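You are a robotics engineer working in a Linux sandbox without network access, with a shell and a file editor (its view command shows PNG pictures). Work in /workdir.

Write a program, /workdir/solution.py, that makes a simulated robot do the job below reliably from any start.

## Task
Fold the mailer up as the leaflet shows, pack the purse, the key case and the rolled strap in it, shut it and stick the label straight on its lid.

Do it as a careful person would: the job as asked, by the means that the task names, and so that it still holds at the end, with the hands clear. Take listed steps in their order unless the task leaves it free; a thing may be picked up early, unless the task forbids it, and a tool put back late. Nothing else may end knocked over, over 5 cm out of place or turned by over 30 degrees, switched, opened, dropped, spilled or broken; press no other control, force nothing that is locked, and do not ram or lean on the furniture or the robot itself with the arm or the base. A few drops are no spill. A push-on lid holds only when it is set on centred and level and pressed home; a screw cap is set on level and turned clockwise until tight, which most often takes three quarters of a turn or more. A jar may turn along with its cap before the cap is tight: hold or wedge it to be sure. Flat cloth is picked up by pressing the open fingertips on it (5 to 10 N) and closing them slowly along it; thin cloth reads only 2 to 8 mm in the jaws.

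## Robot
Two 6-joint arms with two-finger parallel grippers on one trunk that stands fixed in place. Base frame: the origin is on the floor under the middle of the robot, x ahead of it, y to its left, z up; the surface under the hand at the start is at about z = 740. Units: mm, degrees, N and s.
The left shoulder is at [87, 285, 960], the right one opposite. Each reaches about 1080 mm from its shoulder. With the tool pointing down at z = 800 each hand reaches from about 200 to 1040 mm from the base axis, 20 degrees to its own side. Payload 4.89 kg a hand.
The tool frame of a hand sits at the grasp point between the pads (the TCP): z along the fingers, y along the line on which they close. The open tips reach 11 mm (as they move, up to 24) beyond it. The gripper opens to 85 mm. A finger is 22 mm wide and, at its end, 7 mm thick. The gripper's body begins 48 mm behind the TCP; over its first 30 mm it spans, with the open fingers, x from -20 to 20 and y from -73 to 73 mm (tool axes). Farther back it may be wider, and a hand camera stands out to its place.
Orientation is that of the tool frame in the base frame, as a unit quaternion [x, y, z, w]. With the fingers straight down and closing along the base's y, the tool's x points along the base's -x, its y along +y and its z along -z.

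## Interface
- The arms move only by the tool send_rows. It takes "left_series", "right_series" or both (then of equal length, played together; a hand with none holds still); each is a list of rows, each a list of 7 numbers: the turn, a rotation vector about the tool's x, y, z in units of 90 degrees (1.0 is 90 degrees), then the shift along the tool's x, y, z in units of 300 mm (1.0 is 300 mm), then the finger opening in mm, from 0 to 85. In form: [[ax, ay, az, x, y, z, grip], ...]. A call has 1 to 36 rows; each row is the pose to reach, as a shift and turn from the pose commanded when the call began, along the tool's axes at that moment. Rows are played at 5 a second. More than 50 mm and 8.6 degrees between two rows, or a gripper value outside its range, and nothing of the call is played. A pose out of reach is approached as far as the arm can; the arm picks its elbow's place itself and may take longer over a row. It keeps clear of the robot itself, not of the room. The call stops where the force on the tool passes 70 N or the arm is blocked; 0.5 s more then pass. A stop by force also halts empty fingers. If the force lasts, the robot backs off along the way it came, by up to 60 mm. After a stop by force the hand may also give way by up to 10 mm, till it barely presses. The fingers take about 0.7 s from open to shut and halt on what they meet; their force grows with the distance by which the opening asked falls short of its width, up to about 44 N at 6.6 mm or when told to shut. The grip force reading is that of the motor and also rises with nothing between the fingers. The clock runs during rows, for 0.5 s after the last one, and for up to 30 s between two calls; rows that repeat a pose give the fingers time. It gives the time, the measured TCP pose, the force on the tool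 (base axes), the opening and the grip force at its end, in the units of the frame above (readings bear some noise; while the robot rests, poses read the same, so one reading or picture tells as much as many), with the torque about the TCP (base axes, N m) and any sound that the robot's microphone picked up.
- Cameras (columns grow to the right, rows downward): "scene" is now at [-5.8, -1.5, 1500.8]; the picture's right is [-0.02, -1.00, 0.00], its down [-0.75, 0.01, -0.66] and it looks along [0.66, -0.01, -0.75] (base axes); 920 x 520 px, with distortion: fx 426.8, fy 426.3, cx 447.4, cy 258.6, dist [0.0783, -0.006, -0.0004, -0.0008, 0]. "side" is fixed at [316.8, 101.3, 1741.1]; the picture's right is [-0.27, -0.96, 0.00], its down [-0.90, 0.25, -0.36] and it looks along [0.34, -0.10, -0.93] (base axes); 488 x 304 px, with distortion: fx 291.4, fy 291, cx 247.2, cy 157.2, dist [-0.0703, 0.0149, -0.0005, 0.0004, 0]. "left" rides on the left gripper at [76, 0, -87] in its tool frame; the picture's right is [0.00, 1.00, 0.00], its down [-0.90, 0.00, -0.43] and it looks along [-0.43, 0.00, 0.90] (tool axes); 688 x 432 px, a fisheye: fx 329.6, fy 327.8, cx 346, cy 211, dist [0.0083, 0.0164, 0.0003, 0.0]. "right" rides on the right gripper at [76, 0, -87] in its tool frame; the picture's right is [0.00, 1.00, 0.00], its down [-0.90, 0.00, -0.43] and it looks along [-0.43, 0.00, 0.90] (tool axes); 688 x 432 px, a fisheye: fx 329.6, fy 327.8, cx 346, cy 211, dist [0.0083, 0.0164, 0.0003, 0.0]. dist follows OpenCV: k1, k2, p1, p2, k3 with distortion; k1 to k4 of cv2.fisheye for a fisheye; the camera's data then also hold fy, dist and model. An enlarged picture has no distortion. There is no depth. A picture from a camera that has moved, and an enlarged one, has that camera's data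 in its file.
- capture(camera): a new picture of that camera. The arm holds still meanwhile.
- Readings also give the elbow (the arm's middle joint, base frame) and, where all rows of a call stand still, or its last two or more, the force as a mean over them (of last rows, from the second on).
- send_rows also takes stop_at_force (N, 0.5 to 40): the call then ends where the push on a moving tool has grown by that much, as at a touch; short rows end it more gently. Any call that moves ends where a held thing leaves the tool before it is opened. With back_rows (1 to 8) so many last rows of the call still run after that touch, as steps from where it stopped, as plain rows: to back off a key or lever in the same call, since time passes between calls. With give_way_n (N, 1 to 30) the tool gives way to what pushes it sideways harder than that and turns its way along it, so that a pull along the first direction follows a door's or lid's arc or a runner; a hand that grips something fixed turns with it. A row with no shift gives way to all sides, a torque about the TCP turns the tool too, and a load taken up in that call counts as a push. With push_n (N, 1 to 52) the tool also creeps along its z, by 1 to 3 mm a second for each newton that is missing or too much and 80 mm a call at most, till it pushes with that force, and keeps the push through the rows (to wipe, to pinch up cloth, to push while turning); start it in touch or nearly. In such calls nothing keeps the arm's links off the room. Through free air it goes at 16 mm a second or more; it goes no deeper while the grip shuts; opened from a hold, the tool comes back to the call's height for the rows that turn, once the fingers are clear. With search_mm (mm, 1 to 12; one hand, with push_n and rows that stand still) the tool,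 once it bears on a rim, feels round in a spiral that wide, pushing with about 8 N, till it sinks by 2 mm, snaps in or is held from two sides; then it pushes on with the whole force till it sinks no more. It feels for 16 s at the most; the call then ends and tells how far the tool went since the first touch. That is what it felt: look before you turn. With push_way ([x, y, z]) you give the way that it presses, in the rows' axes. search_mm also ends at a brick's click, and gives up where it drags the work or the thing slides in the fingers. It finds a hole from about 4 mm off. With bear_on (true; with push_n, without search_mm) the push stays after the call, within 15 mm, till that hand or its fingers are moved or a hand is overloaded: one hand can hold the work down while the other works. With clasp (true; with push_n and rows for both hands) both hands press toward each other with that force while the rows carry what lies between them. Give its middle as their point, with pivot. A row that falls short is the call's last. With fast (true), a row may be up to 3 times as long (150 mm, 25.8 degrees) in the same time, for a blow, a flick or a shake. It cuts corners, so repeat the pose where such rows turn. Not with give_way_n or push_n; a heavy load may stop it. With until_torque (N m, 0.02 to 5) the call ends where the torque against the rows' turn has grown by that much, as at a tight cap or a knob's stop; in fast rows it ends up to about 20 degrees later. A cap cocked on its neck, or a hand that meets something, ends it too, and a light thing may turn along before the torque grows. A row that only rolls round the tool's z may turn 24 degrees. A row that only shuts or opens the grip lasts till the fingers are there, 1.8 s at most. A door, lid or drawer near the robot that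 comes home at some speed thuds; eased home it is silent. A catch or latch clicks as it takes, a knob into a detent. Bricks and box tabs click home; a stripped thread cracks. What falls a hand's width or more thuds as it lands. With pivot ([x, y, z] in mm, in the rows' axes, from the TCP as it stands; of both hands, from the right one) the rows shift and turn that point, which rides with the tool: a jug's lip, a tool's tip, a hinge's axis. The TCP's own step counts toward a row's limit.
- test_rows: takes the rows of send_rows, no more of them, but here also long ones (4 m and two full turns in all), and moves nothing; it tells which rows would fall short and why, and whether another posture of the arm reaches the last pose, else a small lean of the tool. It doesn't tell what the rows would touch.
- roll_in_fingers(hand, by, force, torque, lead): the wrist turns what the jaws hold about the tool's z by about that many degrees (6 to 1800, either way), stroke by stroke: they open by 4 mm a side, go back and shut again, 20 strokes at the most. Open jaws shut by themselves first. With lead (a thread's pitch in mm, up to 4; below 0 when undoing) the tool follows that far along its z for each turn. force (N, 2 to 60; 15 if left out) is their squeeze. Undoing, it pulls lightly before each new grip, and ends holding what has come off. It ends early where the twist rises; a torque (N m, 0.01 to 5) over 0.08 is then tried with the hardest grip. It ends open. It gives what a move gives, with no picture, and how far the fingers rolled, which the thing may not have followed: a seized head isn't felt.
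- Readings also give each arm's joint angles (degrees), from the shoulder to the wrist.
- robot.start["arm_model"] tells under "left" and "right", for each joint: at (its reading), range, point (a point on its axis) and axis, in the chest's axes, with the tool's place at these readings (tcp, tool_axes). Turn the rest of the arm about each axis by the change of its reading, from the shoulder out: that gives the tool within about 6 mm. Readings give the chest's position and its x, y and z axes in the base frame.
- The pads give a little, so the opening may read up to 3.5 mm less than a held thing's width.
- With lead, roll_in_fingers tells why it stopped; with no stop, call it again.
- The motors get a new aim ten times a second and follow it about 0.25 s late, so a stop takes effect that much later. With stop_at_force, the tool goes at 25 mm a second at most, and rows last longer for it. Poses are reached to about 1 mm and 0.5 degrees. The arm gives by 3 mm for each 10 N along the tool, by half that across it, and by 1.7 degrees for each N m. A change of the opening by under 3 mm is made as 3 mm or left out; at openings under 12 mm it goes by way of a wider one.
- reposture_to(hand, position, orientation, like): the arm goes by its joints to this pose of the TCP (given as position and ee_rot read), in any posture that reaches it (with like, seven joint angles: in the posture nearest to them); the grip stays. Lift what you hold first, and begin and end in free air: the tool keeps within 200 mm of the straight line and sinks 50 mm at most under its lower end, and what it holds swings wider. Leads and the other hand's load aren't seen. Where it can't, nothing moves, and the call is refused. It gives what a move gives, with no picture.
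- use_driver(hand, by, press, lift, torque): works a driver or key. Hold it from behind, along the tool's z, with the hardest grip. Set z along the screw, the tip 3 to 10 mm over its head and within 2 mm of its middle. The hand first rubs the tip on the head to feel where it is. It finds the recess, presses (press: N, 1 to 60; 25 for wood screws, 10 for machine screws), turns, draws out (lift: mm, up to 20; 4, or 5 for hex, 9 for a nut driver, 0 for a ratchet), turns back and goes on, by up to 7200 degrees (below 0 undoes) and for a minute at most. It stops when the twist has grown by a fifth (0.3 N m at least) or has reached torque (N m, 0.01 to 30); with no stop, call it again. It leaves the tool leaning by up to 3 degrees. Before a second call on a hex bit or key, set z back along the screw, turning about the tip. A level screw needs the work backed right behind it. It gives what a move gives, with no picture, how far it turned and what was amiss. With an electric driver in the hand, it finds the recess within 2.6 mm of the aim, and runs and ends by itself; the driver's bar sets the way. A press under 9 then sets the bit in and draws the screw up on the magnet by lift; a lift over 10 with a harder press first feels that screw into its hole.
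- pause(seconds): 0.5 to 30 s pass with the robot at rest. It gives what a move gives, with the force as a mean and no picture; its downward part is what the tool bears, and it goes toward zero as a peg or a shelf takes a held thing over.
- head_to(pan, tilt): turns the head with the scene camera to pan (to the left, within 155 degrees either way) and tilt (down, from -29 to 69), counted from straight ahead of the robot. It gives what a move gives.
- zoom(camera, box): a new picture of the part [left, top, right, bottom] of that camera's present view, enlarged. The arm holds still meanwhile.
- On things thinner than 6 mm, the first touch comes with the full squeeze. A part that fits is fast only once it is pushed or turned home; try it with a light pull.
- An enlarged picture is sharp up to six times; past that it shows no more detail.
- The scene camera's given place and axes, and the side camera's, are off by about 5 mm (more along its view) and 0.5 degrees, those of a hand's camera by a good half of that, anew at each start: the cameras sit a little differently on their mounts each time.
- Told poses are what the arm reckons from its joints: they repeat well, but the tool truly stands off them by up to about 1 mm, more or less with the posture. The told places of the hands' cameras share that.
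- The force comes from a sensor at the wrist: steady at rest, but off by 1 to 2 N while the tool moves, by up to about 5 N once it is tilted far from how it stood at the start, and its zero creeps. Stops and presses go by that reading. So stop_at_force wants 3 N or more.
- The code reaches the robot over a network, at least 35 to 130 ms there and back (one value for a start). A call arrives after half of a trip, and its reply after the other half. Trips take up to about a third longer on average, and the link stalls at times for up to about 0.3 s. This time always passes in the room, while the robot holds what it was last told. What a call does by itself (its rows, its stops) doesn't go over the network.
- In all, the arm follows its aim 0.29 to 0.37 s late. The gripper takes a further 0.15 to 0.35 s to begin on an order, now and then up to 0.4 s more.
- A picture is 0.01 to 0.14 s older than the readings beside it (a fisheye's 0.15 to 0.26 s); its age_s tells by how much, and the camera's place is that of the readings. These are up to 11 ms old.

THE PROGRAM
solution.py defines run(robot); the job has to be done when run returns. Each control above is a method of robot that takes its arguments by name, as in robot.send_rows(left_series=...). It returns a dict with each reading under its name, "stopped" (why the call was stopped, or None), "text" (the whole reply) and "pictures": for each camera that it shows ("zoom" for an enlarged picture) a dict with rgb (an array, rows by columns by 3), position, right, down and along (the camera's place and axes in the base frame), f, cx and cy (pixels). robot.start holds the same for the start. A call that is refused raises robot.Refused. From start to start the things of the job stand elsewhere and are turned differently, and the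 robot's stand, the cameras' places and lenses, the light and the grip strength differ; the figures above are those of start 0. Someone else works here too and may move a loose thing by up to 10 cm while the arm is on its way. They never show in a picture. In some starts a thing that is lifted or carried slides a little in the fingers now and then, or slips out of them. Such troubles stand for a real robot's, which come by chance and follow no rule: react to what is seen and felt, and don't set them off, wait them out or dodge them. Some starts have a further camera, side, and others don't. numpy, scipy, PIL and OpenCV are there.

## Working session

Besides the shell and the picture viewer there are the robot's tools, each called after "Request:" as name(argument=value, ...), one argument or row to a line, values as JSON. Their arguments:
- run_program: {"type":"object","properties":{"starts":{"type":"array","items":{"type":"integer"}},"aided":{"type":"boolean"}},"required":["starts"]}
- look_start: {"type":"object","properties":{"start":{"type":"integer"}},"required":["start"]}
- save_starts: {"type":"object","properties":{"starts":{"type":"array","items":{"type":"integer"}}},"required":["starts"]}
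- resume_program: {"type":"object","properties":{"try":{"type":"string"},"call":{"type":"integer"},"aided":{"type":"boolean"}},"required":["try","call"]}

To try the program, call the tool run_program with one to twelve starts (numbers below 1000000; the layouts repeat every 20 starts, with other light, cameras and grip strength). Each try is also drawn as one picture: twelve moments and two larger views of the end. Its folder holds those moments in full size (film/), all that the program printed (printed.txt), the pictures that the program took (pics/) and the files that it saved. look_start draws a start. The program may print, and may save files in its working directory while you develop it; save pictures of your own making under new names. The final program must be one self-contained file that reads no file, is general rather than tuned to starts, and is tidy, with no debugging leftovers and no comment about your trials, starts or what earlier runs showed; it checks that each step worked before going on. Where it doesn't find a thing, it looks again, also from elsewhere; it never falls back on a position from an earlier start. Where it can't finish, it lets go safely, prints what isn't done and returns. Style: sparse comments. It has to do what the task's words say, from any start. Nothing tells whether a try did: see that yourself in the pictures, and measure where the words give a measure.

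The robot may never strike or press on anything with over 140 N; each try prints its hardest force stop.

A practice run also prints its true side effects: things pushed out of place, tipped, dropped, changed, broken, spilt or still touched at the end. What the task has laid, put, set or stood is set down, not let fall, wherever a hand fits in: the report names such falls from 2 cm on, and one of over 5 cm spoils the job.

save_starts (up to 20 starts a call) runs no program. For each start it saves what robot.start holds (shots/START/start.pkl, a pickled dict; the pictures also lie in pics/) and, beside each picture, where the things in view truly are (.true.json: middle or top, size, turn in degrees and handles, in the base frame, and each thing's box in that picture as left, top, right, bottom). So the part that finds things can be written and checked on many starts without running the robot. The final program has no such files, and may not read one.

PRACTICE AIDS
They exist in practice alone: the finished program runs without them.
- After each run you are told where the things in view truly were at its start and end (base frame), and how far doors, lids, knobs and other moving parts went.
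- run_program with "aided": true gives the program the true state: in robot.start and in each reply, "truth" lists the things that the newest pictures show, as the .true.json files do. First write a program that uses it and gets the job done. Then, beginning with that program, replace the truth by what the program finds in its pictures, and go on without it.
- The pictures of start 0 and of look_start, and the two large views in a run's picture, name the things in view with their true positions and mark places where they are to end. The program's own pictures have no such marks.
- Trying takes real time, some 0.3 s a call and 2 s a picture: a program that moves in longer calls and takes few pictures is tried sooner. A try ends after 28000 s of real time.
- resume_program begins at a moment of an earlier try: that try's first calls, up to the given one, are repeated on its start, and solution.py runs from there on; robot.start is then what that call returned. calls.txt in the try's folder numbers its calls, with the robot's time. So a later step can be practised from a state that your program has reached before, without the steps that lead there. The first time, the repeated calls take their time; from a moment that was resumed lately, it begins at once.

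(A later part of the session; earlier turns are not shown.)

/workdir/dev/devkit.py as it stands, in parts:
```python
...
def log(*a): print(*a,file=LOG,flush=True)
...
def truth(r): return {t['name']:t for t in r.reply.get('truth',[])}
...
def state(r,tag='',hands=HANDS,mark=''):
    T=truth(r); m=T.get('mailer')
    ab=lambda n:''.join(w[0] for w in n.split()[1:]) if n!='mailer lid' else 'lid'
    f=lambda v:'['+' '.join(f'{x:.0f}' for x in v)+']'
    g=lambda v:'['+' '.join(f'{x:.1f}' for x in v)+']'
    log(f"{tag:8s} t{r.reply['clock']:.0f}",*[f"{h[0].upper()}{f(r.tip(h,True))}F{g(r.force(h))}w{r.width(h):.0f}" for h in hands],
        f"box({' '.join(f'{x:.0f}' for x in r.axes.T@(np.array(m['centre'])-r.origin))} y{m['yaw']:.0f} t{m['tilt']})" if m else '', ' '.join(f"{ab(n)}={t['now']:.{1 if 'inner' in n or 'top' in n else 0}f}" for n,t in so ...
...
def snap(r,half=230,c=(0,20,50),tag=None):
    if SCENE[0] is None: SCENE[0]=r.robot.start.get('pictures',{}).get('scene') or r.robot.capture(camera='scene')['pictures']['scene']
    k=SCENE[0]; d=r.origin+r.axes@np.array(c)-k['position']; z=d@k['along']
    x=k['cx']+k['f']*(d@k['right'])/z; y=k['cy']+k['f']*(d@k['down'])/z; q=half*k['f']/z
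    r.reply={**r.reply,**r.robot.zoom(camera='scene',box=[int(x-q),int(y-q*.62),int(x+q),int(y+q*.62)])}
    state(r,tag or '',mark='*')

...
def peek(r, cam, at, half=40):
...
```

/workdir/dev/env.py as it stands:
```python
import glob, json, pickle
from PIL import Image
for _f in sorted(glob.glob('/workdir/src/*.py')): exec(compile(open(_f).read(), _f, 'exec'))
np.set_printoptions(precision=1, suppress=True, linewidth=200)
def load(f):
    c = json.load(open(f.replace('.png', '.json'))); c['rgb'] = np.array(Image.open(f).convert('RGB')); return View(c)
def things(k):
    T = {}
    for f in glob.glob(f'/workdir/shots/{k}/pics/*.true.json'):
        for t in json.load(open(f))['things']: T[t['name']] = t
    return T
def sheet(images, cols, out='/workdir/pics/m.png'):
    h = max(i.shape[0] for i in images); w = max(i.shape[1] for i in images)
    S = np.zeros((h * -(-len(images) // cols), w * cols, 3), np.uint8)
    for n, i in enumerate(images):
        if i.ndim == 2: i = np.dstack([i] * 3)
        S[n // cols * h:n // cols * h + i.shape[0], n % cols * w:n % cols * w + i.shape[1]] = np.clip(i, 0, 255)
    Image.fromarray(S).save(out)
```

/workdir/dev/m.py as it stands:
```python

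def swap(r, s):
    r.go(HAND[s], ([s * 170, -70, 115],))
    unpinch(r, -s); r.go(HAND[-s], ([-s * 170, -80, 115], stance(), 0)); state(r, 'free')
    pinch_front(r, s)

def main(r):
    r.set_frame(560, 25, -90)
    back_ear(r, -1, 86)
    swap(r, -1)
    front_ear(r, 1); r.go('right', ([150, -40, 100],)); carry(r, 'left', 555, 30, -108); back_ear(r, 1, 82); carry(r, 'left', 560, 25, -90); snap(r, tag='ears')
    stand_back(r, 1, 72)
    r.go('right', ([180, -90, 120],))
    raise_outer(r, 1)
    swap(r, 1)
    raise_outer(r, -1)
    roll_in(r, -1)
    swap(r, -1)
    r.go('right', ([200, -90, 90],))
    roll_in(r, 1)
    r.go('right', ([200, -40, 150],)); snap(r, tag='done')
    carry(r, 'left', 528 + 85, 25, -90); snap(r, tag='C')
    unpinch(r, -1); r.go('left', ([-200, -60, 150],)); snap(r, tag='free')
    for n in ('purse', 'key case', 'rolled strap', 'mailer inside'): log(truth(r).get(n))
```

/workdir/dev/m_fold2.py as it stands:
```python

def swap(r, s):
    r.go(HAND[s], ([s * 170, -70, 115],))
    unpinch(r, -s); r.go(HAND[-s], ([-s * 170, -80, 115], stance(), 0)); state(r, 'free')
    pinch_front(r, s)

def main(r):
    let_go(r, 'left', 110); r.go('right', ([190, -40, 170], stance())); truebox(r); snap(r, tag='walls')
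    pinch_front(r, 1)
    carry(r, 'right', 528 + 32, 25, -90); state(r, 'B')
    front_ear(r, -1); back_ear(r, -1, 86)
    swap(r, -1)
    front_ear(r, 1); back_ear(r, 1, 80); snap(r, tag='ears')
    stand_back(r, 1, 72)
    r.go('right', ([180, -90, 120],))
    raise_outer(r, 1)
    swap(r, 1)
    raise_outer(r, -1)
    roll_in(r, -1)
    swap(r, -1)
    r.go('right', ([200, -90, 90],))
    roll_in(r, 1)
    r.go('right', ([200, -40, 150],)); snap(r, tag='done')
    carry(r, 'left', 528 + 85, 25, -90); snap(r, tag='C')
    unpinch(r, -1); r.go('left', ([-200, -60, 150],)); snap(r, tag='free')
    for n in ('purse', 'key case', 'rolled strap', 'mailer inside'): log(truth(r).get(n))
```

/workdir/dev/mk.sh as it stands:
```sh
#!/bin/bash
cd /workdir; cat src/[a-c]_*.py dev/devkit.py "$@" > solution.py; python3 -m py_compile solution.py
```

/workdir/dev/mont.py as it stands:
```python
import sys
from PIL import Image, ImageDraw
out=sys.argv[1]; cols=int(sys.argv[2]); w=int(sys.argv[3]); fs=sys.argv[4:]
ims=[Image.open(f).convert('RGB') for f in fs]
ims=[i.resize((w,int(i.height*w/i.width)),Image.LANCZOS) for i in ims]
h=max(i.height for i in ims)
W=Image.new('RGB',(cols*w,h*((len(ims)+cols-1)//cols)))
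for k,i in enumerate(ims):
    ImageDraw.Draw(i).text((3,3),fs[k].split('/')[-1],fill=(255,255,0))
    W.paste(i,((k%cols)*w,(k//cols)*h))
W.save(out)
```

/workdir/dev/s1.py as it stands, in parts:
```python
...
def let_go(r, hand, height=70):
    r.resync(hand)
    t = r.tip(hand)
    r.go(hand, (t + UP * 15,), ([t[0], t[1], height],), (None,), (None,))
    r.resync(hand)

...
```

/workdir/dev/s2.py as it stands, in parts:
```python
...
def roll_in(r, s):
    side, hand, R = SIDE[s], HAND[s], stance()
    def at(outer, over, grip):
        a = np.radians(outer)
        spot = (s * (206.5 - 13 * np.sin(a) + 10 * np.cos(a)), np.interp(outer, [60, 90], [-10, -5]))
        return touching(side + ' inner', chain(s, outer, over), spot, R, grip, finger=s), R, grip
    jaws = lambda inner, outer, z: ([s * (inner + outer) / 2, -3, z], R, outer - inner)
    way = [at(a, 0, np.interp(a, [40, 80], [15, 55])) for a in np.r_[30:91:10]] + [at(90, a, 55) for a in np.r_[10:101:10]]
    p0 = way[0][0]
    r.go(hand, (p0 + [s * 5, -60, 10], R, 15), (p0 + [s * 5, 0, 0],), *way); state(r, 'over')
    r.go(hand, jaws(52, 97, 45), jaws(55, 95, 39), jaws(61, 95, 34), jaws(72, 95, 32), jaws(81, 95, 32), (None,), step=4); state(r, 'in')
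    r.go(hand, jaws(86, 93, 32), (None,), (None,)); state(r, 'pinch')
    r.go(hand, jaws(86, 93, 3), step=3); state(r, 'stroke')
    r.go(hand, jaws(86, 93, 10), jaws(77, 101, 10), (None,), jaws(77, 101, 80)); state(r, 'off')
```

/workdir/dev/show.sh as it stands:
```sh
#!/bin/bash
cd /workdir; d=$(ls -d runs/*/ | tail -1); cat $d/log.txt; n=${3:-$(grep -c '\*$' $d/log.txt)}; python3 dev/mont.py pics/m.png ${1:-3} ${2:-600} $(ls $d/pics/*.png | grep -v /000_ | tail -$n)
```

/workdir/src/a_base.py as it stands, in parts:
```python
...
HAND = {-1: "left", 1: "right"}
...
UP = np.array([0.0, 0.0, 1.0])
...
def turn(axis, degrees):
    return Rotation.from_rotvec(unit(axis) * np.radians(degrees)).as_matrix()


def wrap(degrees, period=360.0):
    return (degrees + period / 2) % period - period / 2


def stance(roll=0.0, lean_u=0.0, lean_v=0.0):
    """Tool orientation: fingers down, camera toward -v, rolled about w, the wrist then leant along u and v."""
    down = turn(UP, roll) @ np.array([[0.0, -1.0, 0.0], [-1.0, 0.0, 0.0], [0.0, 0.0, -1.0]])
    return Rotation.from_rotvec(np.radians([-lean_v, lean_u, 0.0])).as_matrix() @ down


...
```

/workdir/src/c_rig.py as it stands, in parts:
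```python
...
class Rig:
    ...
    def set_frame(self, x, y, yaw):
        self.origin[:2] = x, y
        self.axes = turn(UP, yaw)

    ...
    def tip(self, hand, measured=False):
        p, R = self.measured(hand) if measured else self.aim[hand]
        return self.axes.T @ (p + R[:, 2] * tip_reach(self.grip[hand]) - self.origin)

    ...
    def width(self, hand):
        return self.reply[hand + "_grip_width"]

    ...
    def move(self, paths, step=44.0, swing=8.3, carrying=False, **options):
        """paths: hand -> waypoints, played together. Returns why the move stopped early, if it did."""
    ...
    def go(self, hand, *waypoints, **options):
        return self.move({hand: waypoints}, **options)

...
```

```bash
cd /workdir; python3 - <<'EOF'
s=open('dev/s2.py').read()
a=s.index("    r.go(hand, jaws(52, 97, 45)")
s=s[:a]+'''    tuck_wall(r, s)

def astride(s, gap, lean, depth, grip=None, out=94.8):
    """Jaws round a side wall: the outer pad lies on its top edge, `depth` from the tip."""
    R = stance(0, s * lean)
    return np.array([s * out, -3, 56]) + R[:, 2] * depth + s * R[:, 1] * gap / 2, R, gap if grip is None else grip

def tuck_wall(r, s):
    hand = HAND[s]
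    r.go(hand, astride(s, 44, -3, 10, out=97), astride(s, 36, -7, 22, out=96), astride(s, 26, -12, 32), astride(s, 17, -14, 35), (None,), step=5, swing=3); state(r, 'in')
    r.go(hand, astride(s, 12.5, -14, 35, 7), (None,), (None,)); state(r, 'pinch')
    for lean in (-11, -8, -5, -2, 0):
        r.go(hand, astride(s, np.interp(lean, [-14, 0], [12.5, 9.5]), lean, 35, 7), (None,)); state(r, f'l{lean}')
    r.go(hand, astride(s, 14, 0, 35), astride(s, 14, 0, 24), (None,)); state(r, 'up')
    r.go(hand, astride(s, 9.5, 0, 24, 7), (None,), (None,)); state(r, 'pinch')
    r.go(hand, astride(s, 9.5, 0, 53, 7), step=3); state(r, 'stroke')
    r.go(hand, astride(s, 9.5, 0, 46, 7), astride(s, 9.5, 0, 46, 24), (None,), astride(s, 9.5, 0, -25, 24)); state(r, 'off')
'''
open('dev/s2.py','w').write(s)
s=open('dev/m_fold2.py').read()
a=s.index('    let_go(r'); b=s.index('    roll_in(r, -1)')
s=s[:a]+"    r.set_frame(560, 25, -90)\n    tuck_wall(r, -1)\n"+s[b+len('    roll_in(r, -1)\n'):]
open('dev/m.py','w').write(s)
EOF
dev/mk.sh dev/s1.py dev/s2.py dev/m.py; grep -n "19[0-9]\.[0-9] s" runs/038_start0/calls.txt
```

```text
65:65 194.1 s send_rows
66:66 197.7 s send_rows
67:67 199.1 s send_rows
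```

Request:
resume_program(
  try="038_start0",
  call=65,
  aided=true,
)

```text
start 0: the program ran to its end; ended at 263 s after 37 calls; force stops 0; side effects: none; picture: runs/039_start0/film.png
truly, at the start (base frame, mm): mailer middle [637.0, 42.0, 741.0], turned -81.0 degrees; purse middle [617.0, 347.0, 758.0], turned -77.0 degrees; mailer inside top [641.0, 43.0, 743.0], turned -81.0 degrees; key case middle [702.0, 357.0, 758.0], turned -88.0 degrees; rolled strap middle [786.0, 366.0, 759.0], turned 97.0 degrees; label middle [633.0, -272.0, 815.0], turned -82.0 degrees; label feeder middle [692.0, -263.0, 777.0], turned -82.0 degrees; mailer right inner wall middle [665.0, -138.0, 741.0], turned to 0.0 degrees (shut 90.0, open 0.0); mailer right wall top middle [660.0, -108.0, 741.0], turned to 0.0 degrees (shut 90.0, open 0.0); mailer right front ear middle [575.0, -82.0, 741.0], turned to -0.0 degrees (shut 90.0, open 0.0); mailer right outer wall middle [655.0, -77.0, 741.0], turned to -0.0 degrees (shut 90.0, open 0.0); mailer right back ear middle [734.0, -58.0, 741.0], turned to 0.0 degrees (shut 90.0, open 0.0); mailer front wall middle [557.0, 30.0, 741.0], turned to -0.0 degrees (shut 90.0, open 0.0); mailer left inner wall middle [610.0, 222.0, 741.0], turned to 0.0 degrees (shut 90.0, open 0.0); order board middle [702.0, 357.0, 744.0], turned -83.0 degrees; mailer right lid wing middle [813.0, -34.0, 741.0], turned to 0.0 degrees (shut 90.0, open 0.0)
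truly, at the end (base frame, mm): mailer middle [613.0, 25.0, 741.0], turned -90.0 degrees; purse middle [617.0, 347.0, 758.0], turned -77.0 degrees; mailer inside top [617.0, 25.0, 743.0], turned -90.0 degrees; key case middle [702.0, 357.0, 758.0], turned -88.0 degrees; rolled strap middle [786.0, 366.0, 759.0], turned 97.0 degrees; label middle [633.0, -272.0, 815.0], turned -82.0 degrees; mailer left lid wing middle [668.0, 127.0, 850.0], turned to 0.4 degrees (shut 90.0, open 0.0); mailer left wall top middle [613.0, 115.0, 797.0], turned to 85.7 degrees (shut 90.0, open 0.0); mailer right wall top middle [614.0, -65.0, 797.0], turned to 80.4 degrees (shut 90.0, open 0.0); mailer left front ear middle [583.0, 115.0, 768.0], turned to 89.5 degrees (shut 90.0, open 0.0); mailer right lid wing middle [668.0, -77.0, 850.0], turned to 0.2 degrees (shut 90.0, open 0.0); mailer left outer wall middle [613.0, 118.0, 769.0], turned to 89.5 degrees (shut 90.0, open 0.0); mailer right front ear middle [583.0, -65.0, 768.0], turned to 89.5 degrees (shut 90.0, open 0.0); mailer left inner wall middle [613.0, 111.0, 770.0], turned to 93.5 degrees (shut 90.0, open 0.0); mailer right outer wall middle [614.0, -69.0, 769.0], turned to 89.6 degrees (shut 90.0, open 0.0); mailer right inner wall middle [614.0, -62.0, 771.0], turned to 98.9 degrees (shut 90.0, open 0.0)
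truly, parts that move: mailer right inner wall turns from 90 (shut) to 0 (open) degrees: 0 at the start, 0 to 114.9 on the way, 98.9 at the end; mailer right wall top turns from 90 (shut) to 0 (open) degrees: 0 at the start, 0 to 83.1 on the way, 80.4 at the end; mailer right front ear turns from 90 (shut) to 0 (open) degrees: -0 at the start, -8 to 172 on the way, 89.5 at the end; mailer right outer wall turns from 90 (shut) to 0 (open) degrees: -0 at the start, -0 to 90.5 on the way, 89.6 at the end; mailer right back ear turns from 90 (shut) to 0 (open) degrees: 0 at the start, -12.9 to 172 on the way, 89.6 at the end; mailer front wall turns from 90 (shut) to 0 (open) degrees: -0 at the start, -0 to 91.2 on the way, 90.2 at the end; mailer left inner wall turns from 90 (shut) to 0 (open) degrees: 0 at the start, 0 to 100.7 on the way, 93.5 at the end; mailer right lid wing turns from 90 (shut) to 0 (open) degrees: 0 at the start, 0 to 0.3 on the way, 0.2 at the end
```

```bash
cd /workdir; dev/show.sh 3 600 | cut -c1-220
```

```text
start    t194 L[-81 -5 56]F[0.3 -0.7 1.8]w55 R[43 -54 22]F[-0.6 0.4 -0.6]w3 box(0 0 2 y-90 t0) fw=90 lbe=90 lfe=90 liw=12.0 low=90 lwt=82.1 rbe=89 rfe=89 row=42
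   > heard: click, click
   > stopped in row 12 (left hand): the held thing left the tool; the commanded pose is now the measured one
in       t200 L[-95 -3 20]F[2.4 -0.4 0.6]w18 R[44 -54 22]F[-3.2 0.4 -0.3]w3 box(0 0 2 y-90 t0) fw=90 lbe=90 lfe=90 liw=100.1 low=90 lwt=80.3 rbe=89 rfe=89 row=42
pinch    t202 L[-94 -3 22]F[6.1 -1.3 3.6]w16 R[43 -54 23]F[-5.2 1.1 0.3]w3 box(-2 0 3 y-90 t1) fw=90 lbe=90 lfe=90 liw=100.2 low=90 lwt=80.3 rbe=89 rfe=89 row=42
l-11     t203 L[-94 -3 21]F[3.4 -0.4 1.0]w15 R[43 -54 22]F[-4.8 0.5 0.3]w3 box(-1 0 3 y-90 t1) fw=90 lbe=90 lfe=90 liw=100.4 low=90 lwt=80.0 rbe=89 rfe=89 row=42
l-8      t205 L[-93 -3 21]F[4.6 -0.4 0.1]w13 R[43 -54 23]F[-5.1 0.6 0.9]w3 box(-2 0 3 y-90 t1) fw=90 lbe=90 lfe=90 liw=100.7 low=90 lwt=79.7 rbe=89 rfe=89 row=42
l-5      t207 L[-91 -3 21]F[2.8 0.2 -1.1]w11 R[43 -54 23]F[-3.5 -0.1 1.0]w3 box(-1 0 3 y-90 t1) fw=90 lbe=90 lfe=90 liw=100.7 low=90 lwt=79.7 rbe=89 rfe=89 row=42
l-2      t208 L[-91 -3 21]F[2.6 0.3 -2.9]w10 R[44 -54 23]F[-3.0 0.4 1.7]w3 box(-1 0 3 y-90 t1) fw=90 lbe=90 lfe=90 liw=100.7 low=90 lwt=79.7 rbe=89 rfe=89 row=42
l0       t210 L[-90 -3 20]F[1.3 0.9 -3.8]w10 R[45 -54 23]F[-1.8 -0.3 2.9]w3 box(0 0 3 y-90 t1) fw=90 lbe=90 lfe=90 liw=100.7 low=90 lwt=79.6 rbe=89 rfe=89 row=42
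up       t211 L[-88 -3 32]F[0.2 0.1 -0.3]w14 R[45 -54 22]F[-0.6 0.1 -0.6]w3 box(1 -0 2 y-90 t0) fw=90 lbe=90 lfe=90 liw=99.8 low=90 lwt=79.4 rbe=89 rfe=89 row=42
pinch    t212 L[-90 -3 32]F[2.3 -0.5 0.0]w10 R[44 -54 21]F[-2.6 0.1 -0.7]w3 box(0 0 2 y-90 t0) fw=90 lbe=90 lfe=90 liw=100.7 low=90 lwt=79.7 rbe=89 rfe=89 row=42
stroke   t216 L[-90 -1 9]F[-0.3 0.4 13.2]w9 R[45 -54 21]F[-2.6 0.8 -0.4]w3 box(0 0 1 y-90 t0) fw=90 lbe=90 lfe=90 liw=93.6 low=90 lwt=86.9 rbe=89 rfe=89 row=42
off      t218 L[-90 -3 81]F[0.6 -0.0 -0.2]w24 R[45 -54 22]F[-0.5 0.0 -0.5]w3 box(1 -0 2 y-90 t0) fw=90 lbe=89 lfe=90 liw=93.4 low=90 lwt=85.8 rbe=89 rfe=89 row=42
free     t225 L[-170 -70 115]F[0.7 0.1 -0.2]w24 R[169 -79 115]F[-1.1 -0.4 -0.7]w0 box(1 -0 1 y-90 t0) lfe=90 liw=93.4 low=90 lwt=85.8 rfe=89 row=42
pinch    t230 L[-45 -54 23]F[1.7 -0.6 2.0]w3 R[169 -79 114]F[-0.9 -0.5 -0.7]w0 box(1 -0 2 y-90 t0) bw=88 fw=90 lbe=89 lfe=90 liw=93.4 low=90 lwt=85.8
over     t236 L[-45 -54 22]F[-0.9 0.0 1.1]w3 R[79 -5 56]F[0.5 -0.1 1.6]w55 box(0 0 2 y-90 t0) fw=90 lfe=90 liw=93.4 low=90 lwt=85.8 rbe=90 rfe=90 riw=11.4 row=90 rwt=83.1
in       t239 L[-44 -54 23]F[4.5 0.6 2.2]w3 R[92 -2 25]F[-3.5 -3.7 12.3]w18 box(1 -0 1 y-90 t0) fw=90 lfe=90 liw=93.4 low=90 lwt=85.8 rbe=90 rfe=90 riw=106.8 row=90 rwt=68.9
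pinch    t240 L[-44 -54 23]F[3.7 0.1 1.9]w3 R[93 -2 25]F[-4.8 -0.5 10.4]w16 box(1 -0 1 y-90 t0) fw=90 lfe=90 liw=93.4 low=90 lwt=85.8 rbe=90 rfe=90 riw=111.5 row=90 rwt=68.5
l-11     t241 L[-44 -54 23]F[3.2 0.3 1.8]w3 R[93 -2 24]F[-3.5 -2.8 9.0]w16 box(1 -0 1 y-90 t0) fw=90 lfe=90 liw=93.4 low=90 lwt=85.8 rbe=90 rfe=90 riw=111.7 row=90 rwt=68.2
l-8      t244 L[-44 -54 23]F[2.8 0.2 2.6]w3 R[91 -2 24]F[-0.6 -2.3 9.4]w13 box(1 -0 1 y-90 t0) fw=90 lfe=90 liw=93.4 low=90 lwt=85.8 rbe=90 rfe=90 riw=114.9 row=90 rwt=64.9
l-5      t245 L[-45 -54 23]F[2.4 -0.2 2.8]w3 R[91 -2 24]F[0.1 -1.4 7.0]w11 box(1 -0 1 y-90 t0) fw=90 lfe=90 liw=93.4 low=90 lwt=85.8 rbe=90 rfe=90 riw=114.9 row=90 rwt=64.9
l-2      t246 L[-45 -54 23]F[0.9 -0.4 2.6]w3 R[90 -2 24]F[1.2 0.5 6.0]w10 box(1 -0 1 y-90 t0) fw=90 lfe=90 liw=93.4 low=90 lwt=85.8 rbe=90 rfe=90 riw=114.8 row=90 rwt=65.0
l0       t247 L[-45 -54 23]F[1.2 0.2 2.2]w3 R[90 -2 24]F[0.4 -2.5 7.1]w9 box(1 -0 1 y-90 t0) fw=90 lfe=90 liw=93.4 low=90 lwt=85.8 rbe=90 rfe=90 riw=114.6 row=90 rwt=65.3
up       t249 L[-45 -54 22]F[-0.9 -0.5 0.9]w3 R[87 -3 31]F[1.6 0.1 -0.8]w15 box(1 -0 3 y-90 t1) fw=91 lfe=90 liw=93.5 low=90 lwt=85.7 rbe=90 rfe=89 riw=98.3 row=89 rwt=71.0
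pinch    t251 L[-45 -54 22]F[-0.4 -0.2 -0.7]w3 R[89 -3 32]F[0.2 -0.7 -1.0]w9 box(0 0 3 y-90 t1) fw=91 lfe=90 liw=93.5 low=90 lwt=85.7 rbe=90 rfe=90 riw=111.0 row=90 rwt=69.1
   > heard: click, click
stroke   t253 L[-45 -54 23]F[-0.1 0.3 -0.1]w3 R[89 -1 12]F[3.5 -0.4 19.2]w9 box(0 0 1 y-90 t0) fw=90 lfe=90 liw=93.5 low=90 lwt=85.7 rbe=90 rfe=90 riw=98.9 row=90 rwt=81.5
off      t256 L[-45 -54 23]F[1.1 0.1 0.3]w3 R[89 -3 81]F[-0.3 -0.3 -0.6]w24 box(0 0 2 y-90 t0) fw=90 lfe=90 liw=93.5 low=90 lwt=85.7 rfe=90 riw=98.9 row=90 rwt=80.9
done     t257 L[-45 -54 23]F[0.2 -0.4 0.2]w3 R[200 -40 149]F[-0.6 -0.2 -0.4]w24 box(1 -0 2 y-90 t0) bw=89 fw=90 lbe=90 lfe=90 liw=93.5 low=90 lwt=85.7 rfe=90*
C        t259 L[-45 -54 23]F[1.1 -1.5 2.9]w3 R[200 -93 149]F[-0.9 -0.3 -0.3]w24 box(0 1 2 y-90 t0) bw=89 fw=90 lbe=90 lfe=90 liw=93.5 low=90 lwt=85.7 rfe=90*
free     t263 L[-200 -60 150]F[1.2 -0.0 -0.8]w40 R[199 -93 150]F[-0.5 -0.1 -0.5]w24 box(0 0 1 y-90 t0) lfe=90 liw=93.5 low=90 lwt=85.7 rfe=90 riw=98.9 row=90 rwt=80.4*
{'name': 'purse', 'centre': [617.0, 347.0, 758.0], 'size': [56.0, 50.0, 19.0], 'yaw': -77.0, 'tilt': 0, 'foot_top_z': [749.0, 767.0]}
{'name': 'key case', 'centre': [702.0, 357.0, 758.0], 'size': [72.0, 34.0, 18.0], 'yaw': -88.0, 'tilt': 0, 'foot_top_z': [749.0, 767.0]}
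{'name': 'rolled strap', 'centre': [786.0, 366.0, 759.0], 'size': [52.0, 52.0, 20.0], 'yaw': 97.0, 'tilt': 0, 'foot_top_z': [749.0, 769.0]}
{'name': 'mailer inside', 'top': [617.0, 25.0, 743.0], 'size': [142.0, 81.0], 'yaw': -90.0}
```

```bash
cd /workdir
python3 - <<'EOF'
s=open('dev/s2.py').read()
a=s.index("def tuck_wall")
s=s[:a]+'''def tuck_wall(r, s):
    hand = HAND[s]
    r.go(hand, astride(s, 44, -3, 10, out=97), astride(s, 36, -7, 22, out=96), astride(s, 26, -12, 32), astride(s, 17.5, -14, 35), (None,), step=5, swing=3); state(r, 'in')
    r.go(hand, astride(s, 13, 0, 30), astride(s, 13, 0, 24), astride(s, 9.5, 0, 24, 7), (None,), (None,), step=5, swing=3); state(r, 'pinch')
    r.go(hand, astride(s, 9.5, 0, 53, 7), step=3); state(r, 'stroke')
    r.go(hand, astride(s, 9.5, 0, 46, 7), astride(s, 9.5, 0, 46, 24), (None,), astride(s, 9.5, 0, -25, 24)); state(r, 'off')
'''
open('dev/s2.py','w').write(s)
EOF
cat > dev/s3.py <<'EOF'

def local(r, t):
    return r.axes.T @ (np.array(t['centre']) - r.origin), wrap(t['yaw'] - np.degrees(np.arctan2(r.axes[1, 0], r.axes[0, 0])))

def pack(r, name, across, turned, to, lean, bite=10):
    t = truth(r)[name]; c, yaw = local(r, t); high = t['size'][2]
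    yaw = 0 if name == 'rolled strap' else wrap(yaw + turned, 180)
    R = stance(0, 0, lean); Q = turn(UP, yaw) @ R
    p = np.array([c[0], c[1], 9 + high - bite]); g = min(85, across + 24)
    r.go('left', (p + UP * 110, Q, g), (p + UP * 30,), (p,), (None, None, across - 6), (None,), (None,), (None,)); state(r, 'grip')
    q = np.array([*to, 3 + high - bite])
    r.go('left', (p + UP * 30,), (p + UP * 90,), ([q[0], min(q[1], -10), 100], R), (q + UP * 30,), (q + UP * 6,), (None,), carrying=True); state(r, 'over')
    log(r.go('left', (q - UP * 4,), stop_at_force=4)); state(r, 'down'); log(truth(r).get(name))
    r.go('left', (None, None, r.width('left') + 6), (None,), (None,), (None,)); state(r, 'open')
    r.go('left', (q + UP * 30,), ([q[0], min(q[1], -10), 110],)); snap(r, half=150, c=(0, 0, 30), tag='packed')
    log(local(r, truth(r)[name]))
EOF
cat > dev/m.py <<'EOF'

def main(r):
    r.go('right', ([250, -60, 200],)); snap(r)
    for n in ('purse', 'key case', 'rolled strap'): peek(r, 'scene', local(r, truth(r)[n])[0], 60); log('*')
    r.reply = {**r.reply, **r.robot.capture(camera='scene')}
    T = truth(r)
    for a in (('purse', 50, 90, (-34, -14), 0), ('rolled strap', 52, 0, (34, -15), 0), ('key case', 72, 0, (0, 33), -25)):
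        r.reply['truth'] = list(T.values()); pack(r, *a)
    r.go('left', ([-200, -60, 150],)); snap(r, half=150, c=(0, 0, 30), tag='packed')
EOF
dev/mk.sh dev/s1.py dev/s2.py dev/s3.py dev/m.py; tail -3 runs/039_start0/calls.txt
```

```text
100 261.4 s send_rows
101 263.0 s send_rows
102 263.1 s zoom
```

Request:
resume_program(
  try="039_start0",
  call=102,
  aided=true,
)

```text
start 0: the program ran to its end; ended at 306 s after 30 calls; force stops 0; side effects: none; picture: runs/040_start0/film.png
truly, at the start (base frame, mm): mailer middle [637.0, 42.0, 741.0], turned -81.0 degrees; purse middle [617.0, 347.0, 758.0], turned -77.0 degrees; mailer inside top [641.0, 43.0, 743.0], turned -81.0 degrees; key case middle [702.0, 357.0, 758.0], turned -88.0 degrees; rolled strap middle [786.0, 366.0, 759.0], turned 97.0 degrees; label middle [633.0, -272.0, 815.0], turned -82.0 degrees; label feeder middle [692.0, -263.0, 777.0], turned -82.0 degrees; mailer right inner wall middle [665.0, -138.0, 741.0], turned to 0.0 degrees (shut 90.0, open 0.0); mailer right wall top middle [660.0, -108.0, 741.0], turned to 0.0 degrees (shut 90.0, open 0.0); mailer right front ear middle [575.0, -82.0, 741.0], turned to -0.0 degrees (shut 90.0, open 0.0); mailer right outer wall middle [655.0, -77.0, 741.0], turned to -0.0 degrees (shut 90.0, open 0.0); mailer right back ear middle [734.0, -58.0, 741.0], turned to 0.0 degrees (shut 90.0, open 0.0); mailer front wall middle [557.0, 30.0, 741.0], turned to -0.0 degrees (shut 90.0, open 0.0); mailer left inner wall middle [610.0, 222.0, 741.0], turned to 0.0 degrees (shut 90.0, open 0.0); order board middle [702.0, 357.0, 744.0], turned -83.0 degrees; mailer right lid wing middle [813.0, -34.0, 741.0], turned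 to 0.0 degrees (shut 90.0, open 0.0)
truly, at the end (base frame, mm): mailer middle [620.0, -40.0, 741.0], turned -99.0 degrees; purse middle [607.0, 5.0, 752.0], turned -14.0 degrees; mailer inside top [624.0, -41.0, 743.0], turned -99.0 degrees; key case middle [644.0, 24.0, 793.0], turned -85.0 degrees; rolled strap middle [600.0, -2.0, 771.0], turned 102.0 degrees; label middle [633.0, -272.0, 815.0], turned -82.0 degrees; mailer right lid wing middle [656.0, -150.0, 850.0], turned to 0.2 degrees (shut 90.0, open 0.0); mailer right wall top middle [605.0, -129.0, 797.0], turned to 80.3 degrees (shut 90.0, open 0.0); mailer tuck flap middle [672.0, -49.0, 925.0], turned to 0.7 degrees (shut 90.0, open 0.0); mailer right outer wall middle [605.0, -133.0, 769.0], turned to 89.6 degrees (shut 90.0, open 0.0); mailer right front ear middle [575.0, -124.0, 768.0], turned to 89.5 degrees (shut 90.0, open 0.0); mailer right inner wall middle [606.0, -126.0, 771.0], turned to 98.9 degrees (shut 90.0, open 0.0); mailer left wall top middle [635.0, 49.0, 796.0], turned to 93.3 degrees (shut 90.0, open 0.0); mailer left front ear middle [605.0, 54.0, 768.0], turned to 89.5 degrees (shut 90.0, open 0.0); mailer left lid wing middle [689.0, 52.0, 850.0], turned to 1.2 degrees (shut 90.0, open 0.0); mailer right back ear middle [635.0, -134.0, 768.0], turned to 89.5 degrees (shut 90.0, open 0.0)
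truly, parts that move: mailer right inner wall turns from 90 (shut) to 0 (open) degrees: 0 at the start, 0 to 114.9 on the way, 98.9 at the end; mailer right wall top turns from 90 (shut) to 0 (open) degrees: 0 at the start, 0 to 83.1 on the way, 80.3 at the end; mailer right front ear turns from 90 (shut) to 0 (open) degrees: -0 at the start, -0 to 90 on the way, 89.5 at the end; mailer right outer wall turns from 90 (shut) to 0 (open) degrees: -0 at the start, -0 to 90.5 on the way, 89.6 at the end; mailer right back ear turns from 90 (shut) to 0 (open) degrees: 0 at the start, 0 to 90.1 on the way, 89.5 at the end; mailer front wall turns from 90 (shut) to 0 (open) degrees: -0 at the start, -0 to 91.2 on the way, 90.1 at the end; mailer left inner wall turns from 90 (shut) to 0 (open) degrees: 0 at the start, 0 to 100.7 on the way, 85.9 at the end; mailer right lid wing turns from 90 (shut) to 0 (open) degrees: 0 at the start, 0 to 0.2 on the way, 0.2 at the end
```

```bash
cd /workdir; dev/show.sh 3 600 | cut -c1-180
```

```text
start    t263 L[-200 -60 150]F[1.0 0.3 -0.7]w40 R[199 -93 150]F[-0.3 -0.2 -0.4]w24 box(0 0 1 y-90 t0) lfe=90 liw=93.5 low=90 lwt=85.7 rfe=90 riw=98.9 row=90 rwt=80.4
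         t264 L[-200 -60 150]F[1.0 0.4 -0.8]w40 R[250 -60 200]F[-1.0 0.0 -1.0]w24 box(0 0 1 y-90 t0) lbe=90 lfe=90 liw=93.5 low=90 lwt=85.7 rwt=80.4*
peek     t264 L[-200 -60 150]F[1.0 0.4 -0.8]w40 R[250 -60 200]F[-1.0 0.0 -1.0]w24 box(0 0 1 y-90 t0) lbe=90 lfe=90 liw=93.5 low=90 lwt=85.7 rwt=80.4
*
peek     t264 L[-200 -60 150]F[1.0 0.4 -0.8]w40 R[250 -60 200]F[-1.0 0.0 -1.0]w24 box(0 0 1 y-90 t0) lbe=90 lfe=90 liw=93.5 low=90 lwt=85.7 rwt=80.4
*
peek     t264 L[-200 -60 150]F[1.0 0.4 -0.8]w40 R[250 -60 200]F[-1.0 0.0 -1.0]w24 box(0 0 1 y-90 t0) lbe=90 lfe=90 liw=93.5 low=90 lwt=85.7 rwt=80.4
*
grip     t269 L[-322 4 18]F[-0.0 -0.2 0.3]w48 R[250 -60 200]F[-0.8 -0.3 -0.4]w24 box(0 0 1 y-90 t0) lbe=90 lfe=90 liw=93.5 low=90 lwt=85.7 rwt=80.4
over     t274 L[-34 -15 17]F[0.1 -0.4 0.0]w48 R[250 -60 200]F[-0.7 -0.3 -0.6]w24 box(0 0 1 y-90 t0) bw=89 fw=90 lbe=90 lfe=90 liw=93.5 low=90 lwt=85.7 riw=98.9
   > stopped in row 1 (left hand): the force on the tool changed by as much as was asked; the commanded pose now lies on the row's line, as far along as the tool got
stopped in row 1 (left hand): the force on the tool changed by as much as was asked; the commanded pose now lies on the row's line, as far along as the tool got
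down     t275 L[-35 -15 12]F[0.2 0.5 0.5]w48 R[250 -60 200]F[-0.4 -0.2 -0.5]w24 box(0 0 1 y-90 t0) bw=89 fw=90 lbe=90 lfe=90 liw=93.5 low=90 lwt=85.7 riw=98.8
{'name': 'purse', 'centre': [599.0, 59.0, 752.0], 'size': [56.0, 50.0, 19.0], 'yaw': 0.0, 'tilt': 0, 'foot_top_z': [743.0, 761.0]}
open     t276 L[-34 -14 13]F[0.1 0.2 3.9]w54 R[250 -60 200]F[-0.6 -0.5 -0.3]w24 box(0 0 1 y-90 t0) bw=89 fw=90 lbe=90 lfe=90 liw=93.5 low=90 lwt=85.7 riw=98.8
packed   t278 L[-35 -13 110]F[0.4 0.2 -0.1]w54 R[250 -60 200]F[-0.5 -0.2 -0.6]w24 box(0 0 1 y-90 t0) bw=89 fw=90 lbe=90 lfe=90 liw=93.5 low=90 lwt=85.7*
(array([-35., -14.,  12.]), np.float64(90.0))
grip     t283 L[-342 173 19]F[0.1 -0.4 0.1]w52 R[250 -60 200]F[-0.7 -0.1 -0.5]w24 box(-8 11 1 y-96 t0) rbe=90 rfe=90 riw=98.8 row=90 rwt=80.3
over     t287 L[34 -14 29]F[-3.7 -4.7 24.4]w52 R[250 -60 200]F[-0.1 -0.5 -0.2]w24 box(71 -9 1 y-107 t0) bw=90 fw=90 lbe=90 lfe=90 liw=93.6 low=90 lwt=85.6 riw=98.9
   > stopped in row 1 (left hand): the force on the tool changed by as much as was asked; the commanded pose now lies on the row's line, as far along as the tool got
stopped in row 1 (left hand): the force on the tool changed by as much as was asked; the commanded pose now lies on the row's line, as far along as the tool got
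down     t288 L[34 -14 29]F[-0.3 -0.3 3.6]w52 R[251 -60 200]F[-0.7 -0.8 -0.6]w24 box(71 -9 1 y-107 t0) bw=90 fw=90 lbe=90 lfe=90 liw=93.6 low=90 lwt=85.6 riw=98.9
{'name': 'rolled strap', 'centre': [599.0, -9.0, 771.0], 'size': [52.0, 52.0, 20.0], 'yaw': 97.0, 'tilt': 1, 'foot_top_z': [760.0, 781.0]}
open     t289 L[34 -14 29]F[0.4 0.1 0.1]w58 R[250 -60 200]F[-0.4 -0.6 -0.6]w24 box(71 -9 1 y-107 t0) bw=90 fw=90 lbe=90 lfe=90 liw=93.6 low=90 lwt=85.6 riw=98.9
packed   t291 L[33 -15 109]F[-0.1 0.2 -0.2]w58 R[250 -60 200]F[-0.7 -0.7 -0.7]w24 box(71 -9 1 y-107 t0) bw=90 fw=90 lbe=90 lfe=90 liw=93.6 low=90 lwt=85.6*
(array([ 35., -14.,  31.]), np.float64(-173.0))
grip     t296 L[-333 88 16]F[-0.3 0.1 0.6]w72 R[251 -60 200]F[-0.6 -0.6 -0.3]w24 box(71 -9 1 y-107 t0) rbe=90 rfe=90 riw=98.9 row=90 rwt=80.3
   > stopped in row 15 (left hand): the held thing left the tool; the commanded pose is now the measured one
over     t300 L[2 33 22]F[-0.2 -0.5 2.6]w67 R[251 -60 200]F[-0.8 -0.5 -0.2]w24 box(65 6 1 y-100 t0) bw=90 fw=90 lbe=90 lfe=90 liw=85.9 low=90 lwt=93.3 riw=98.9
   > stopped in row 1 (left hand): the force on the tool changed by as much as was asked; the commanded pose now lies on the row's line, as far along as the tool got
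stopped in row 1 (left hand): the force on the tool changed by as much as was asked; the commanded pose now lies on the row's line, as far along as the tool got
down     t301 L[1 33 22]F[0.2 -0.0 1.8]w67 R[251 -60 200]F[-0.7 -0.3 -0.5]w24 box(65 6 1 y-100 t0) bw=90 fw=90 lbe=90 lfe=90 liw=85.9 low=90 lwt=93.3 riw=98.9
{'name': 'key case', 'centre': [644.0, 24.0, 793.0], 'size': [72.0, 34.0, 18.0], 'yaw': -85.0, 'tilt': 40, 'foot_top_z': [761.0, 824.0]}
open     t302 L[1 33 22]F[-0.1 -0.1 0.9]w73 R[251 -60 200]F[-1.0 -0.3 -0.1]w24 box(65 7 1 y-99 t0) bw=90 fw=90 lbe=90 lfe=90 liw=85.9 low=90 lwt=93.3 riw=98.9
packed   t304 L[-1 -10 110]F[-0.3 0.2 0.5]w73 R[250 -60 200]F[-1.1 -0.7 -0.8]w24 box(65 7 1 y-99 t0) bw=90 fw=90 lbe=90 lfe=90 liw=85.9 low=90 lwt=93.3*
(array([ 1., 31., 53.]), np.float64(5.0))
packed   t306 L[-200 -60 150]F[0.1 0.1 0.3]w73 R[250 -60 200]F[-0.9 0.2 -0.5]w24 box(65 7 1 y-99 t0) lfe=90 lwt=93.3 rbe=90 rfe=90 riw=98.9 row=90 rwt=80.3*
```

View /workdir/pics/m.png

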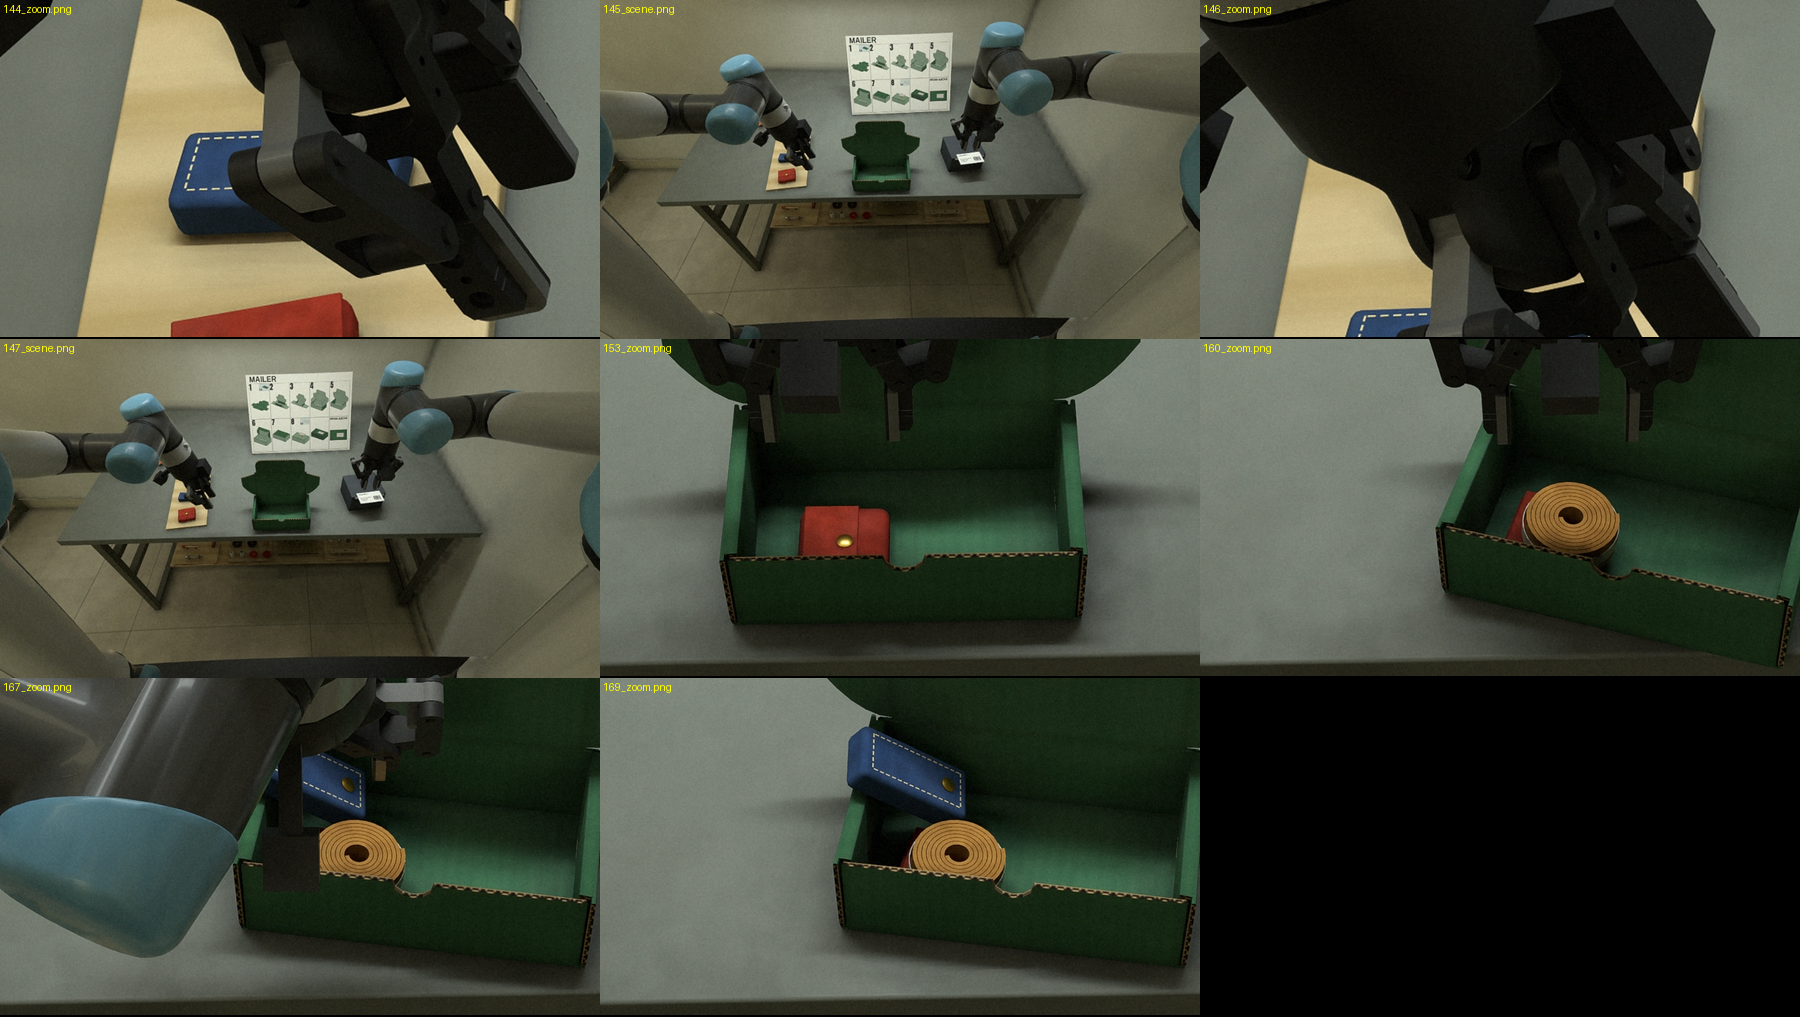

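```bash
cd /workdir; python3 - <<'EOF'
s=open('dev/s3.py').read()
s=s.replace("r.go('left', (p + UP * 110, Q, g),","gate = ([-215, -25, 105], R)\n    r.go('left', gate, (p + UP * 90, Q, g),")
s=s.replace("(p + UP * 90,), ([q[0]","(p + UP * 90,), gate, ([q[0]")
open('dev/s3.py','w').write(s)
s=open('dev/m.py').read()
s=s.replace("r.go('right', ([250, -60, 200],)); snap(r)","r.move({'right': [([250, -60, 200],)], 'left': [([-400, -60, 250], stance())]}); snap(r)")
open('dev/m.py','w').write(s)
EOF
dev/mk.sh dev/s1.py dev/s2.py dev/s3.py dev/m.py
```

```text
(no output)
```

Request:
resume_program(
  try="039_start0",
  call=102,
  aided=true,
)

```text
start 0: the program ran to its end; ended at 320 s after 30 calls; force stops 0; side effects: none; picture: runs/041_start0/film.png
truly, at the start (base frame, mm): mailer middle [637.0, 42.0, 741.0], turned -81.0 degrees; purse middle [617.0, 347.0, 758.0], turned -77.0 degrees; mailer inside top [641.0, 43.0, 743.0], turned -81.0 degrees; key case middle [702.0, 357.0, 758.0], turned -88.0 degrees; rolled strap middle [786.0, 366.0, 759.0], turned 97.0 degrees; label middle [633.0, -272.0, 815.0], turned -82.0 degrees; label feeder middle [692.0, -263.0, 777.0], turned -82.0 degrees; mailer right inner wall middle [665.0, -138.0, 741.0], turned to 0.0 degrees (shut 90.0, open 0.0); mailer right wall top middle [660.0, -108.0, 741.0], turned to 0.0 degrees (shut 90.0, open 0.0); mailer right front ear middle [575.0, -82.0, 741.0], turned to -0.0 degrees (shut 90.0, open 0.0); mailer right outer wall middle [655.0, -77.0, 741.0], turned to -0.0 degrees (shut 90.0, open 0.0); mailer right back ear middle [734.0, -58.0, 741.0], turned to 0.0 degrees (shut 90.0, open 0.0); mailer front wall middle [557.0, 30.0, 741.0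], turned to -0.0 degrees (shut 90.0, open 0.0); mailer left inner wall middle [610.0, 222.0, 741.0], turned to 0.0 degrees (shut 90.0, open 0.0); order board middle [702.0, 357.0, 744.0], turned -83.0 degrees; mailer right lid wing middle [813.0, -34.0, 741.0], turned to 0.0 degrees (shut 90.0, open 0.0)
truly, at the end (base frame, mm): mailer middle [629.0, -43.0, 741.0], turned -84.0 degrees; purse middle [616.0, 346.0, 758.0], turned -77.0 degrees; mailer inside top [633.0, -42.0, 743.0], turned -84.0 degrees; key case middle [644.0, 22.0, 779.0], turned -93.0 degrees; rolled strap middle [598.0, 1.0, 753.0], turned 95.0 degrees; label middle [633.0, -272.0, 815.0], turned -82.0 degrees; mailer right lid wing middle [693.0, -139.0, 850.0], turned to 0.2 degrees (shut 90.0, open 0.0); mailer right wall top middle [637.0, -133.0, 797.0], turned to 80.3 degrees (shut 90.0, open 0.0); mailer left lid wing middle [673.0, 64.0, 850.0], turned to -0.6 degrees (shut 90.0, open 0.0); mailer left wall top middle [620.0, 47.0, 796.0], turned to 94.0 degrees (shut 90.0, open 0.0); mailer right outer wall middle [638.0, -136.0, 769.0], turned to 89.6 degrees (shut 90.0, open 0.0); mailer left front ear middle [590.0, 44.0, 768.0], turned to 89.5 degrees (shut 90.0, open 0.0); mailer right inner wall middle [637.0, -129.0, 771.0], turned to 98.9 degrees (shut 90.0, open 0.0); mailer tuck flap middle [683.0, -37.0, 925.0], turned to 0.0 degrees (shut 90.0, open 0.0); mailer left outer wall middle [619.0, 50.0, 769.0], turned to 89.5 degrees (shut 90.0, open 0.0); label feeder middle [692.0, -263.0, 777.0], turned -82.0 degrees
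truly, parts that move: mailer right inner wall turns from 90 (shut) to 0 (open) degrees: 0 at the start, 0 to 98.9 on the way, 98.9 at the end; mailer right wall top turns from 90 (shut) to 0 (open) degrees: 0 at the start, 0 to 80.4 on the way, 80.3 at the end; mailer right front ear turns from 90 (shut) to 0 (open) degrees: -0 at the start, -0 to 89.5 on the way, 89.5 at the end; mailer right outer wall turns from 90 (shut) to 0 (open) degrees: -0 at the start, -0 to 89.6 on the way, 89.6 at the end; mailer right back ear turns from 90 (shut) to 0 (open) degrees: 0 at the start, 0 to 0 on the way, 0 at the end; mailer front wall turns from 90 (shut) to 0 (open) degrees: -0 at the start, -0 to 90.2 on the way, 90.2 at the end; mailer left inner wall turns from 90 (shut) to 0 (open) degrees: 0 at the start, 0 to 93.7 on the way, 85.2 at the end; mailer right lid wing turns from 90 (shut) to 0 (open) degrees: 0 at the start, 0 to 0.2 on the way, 0.2 at the end
```

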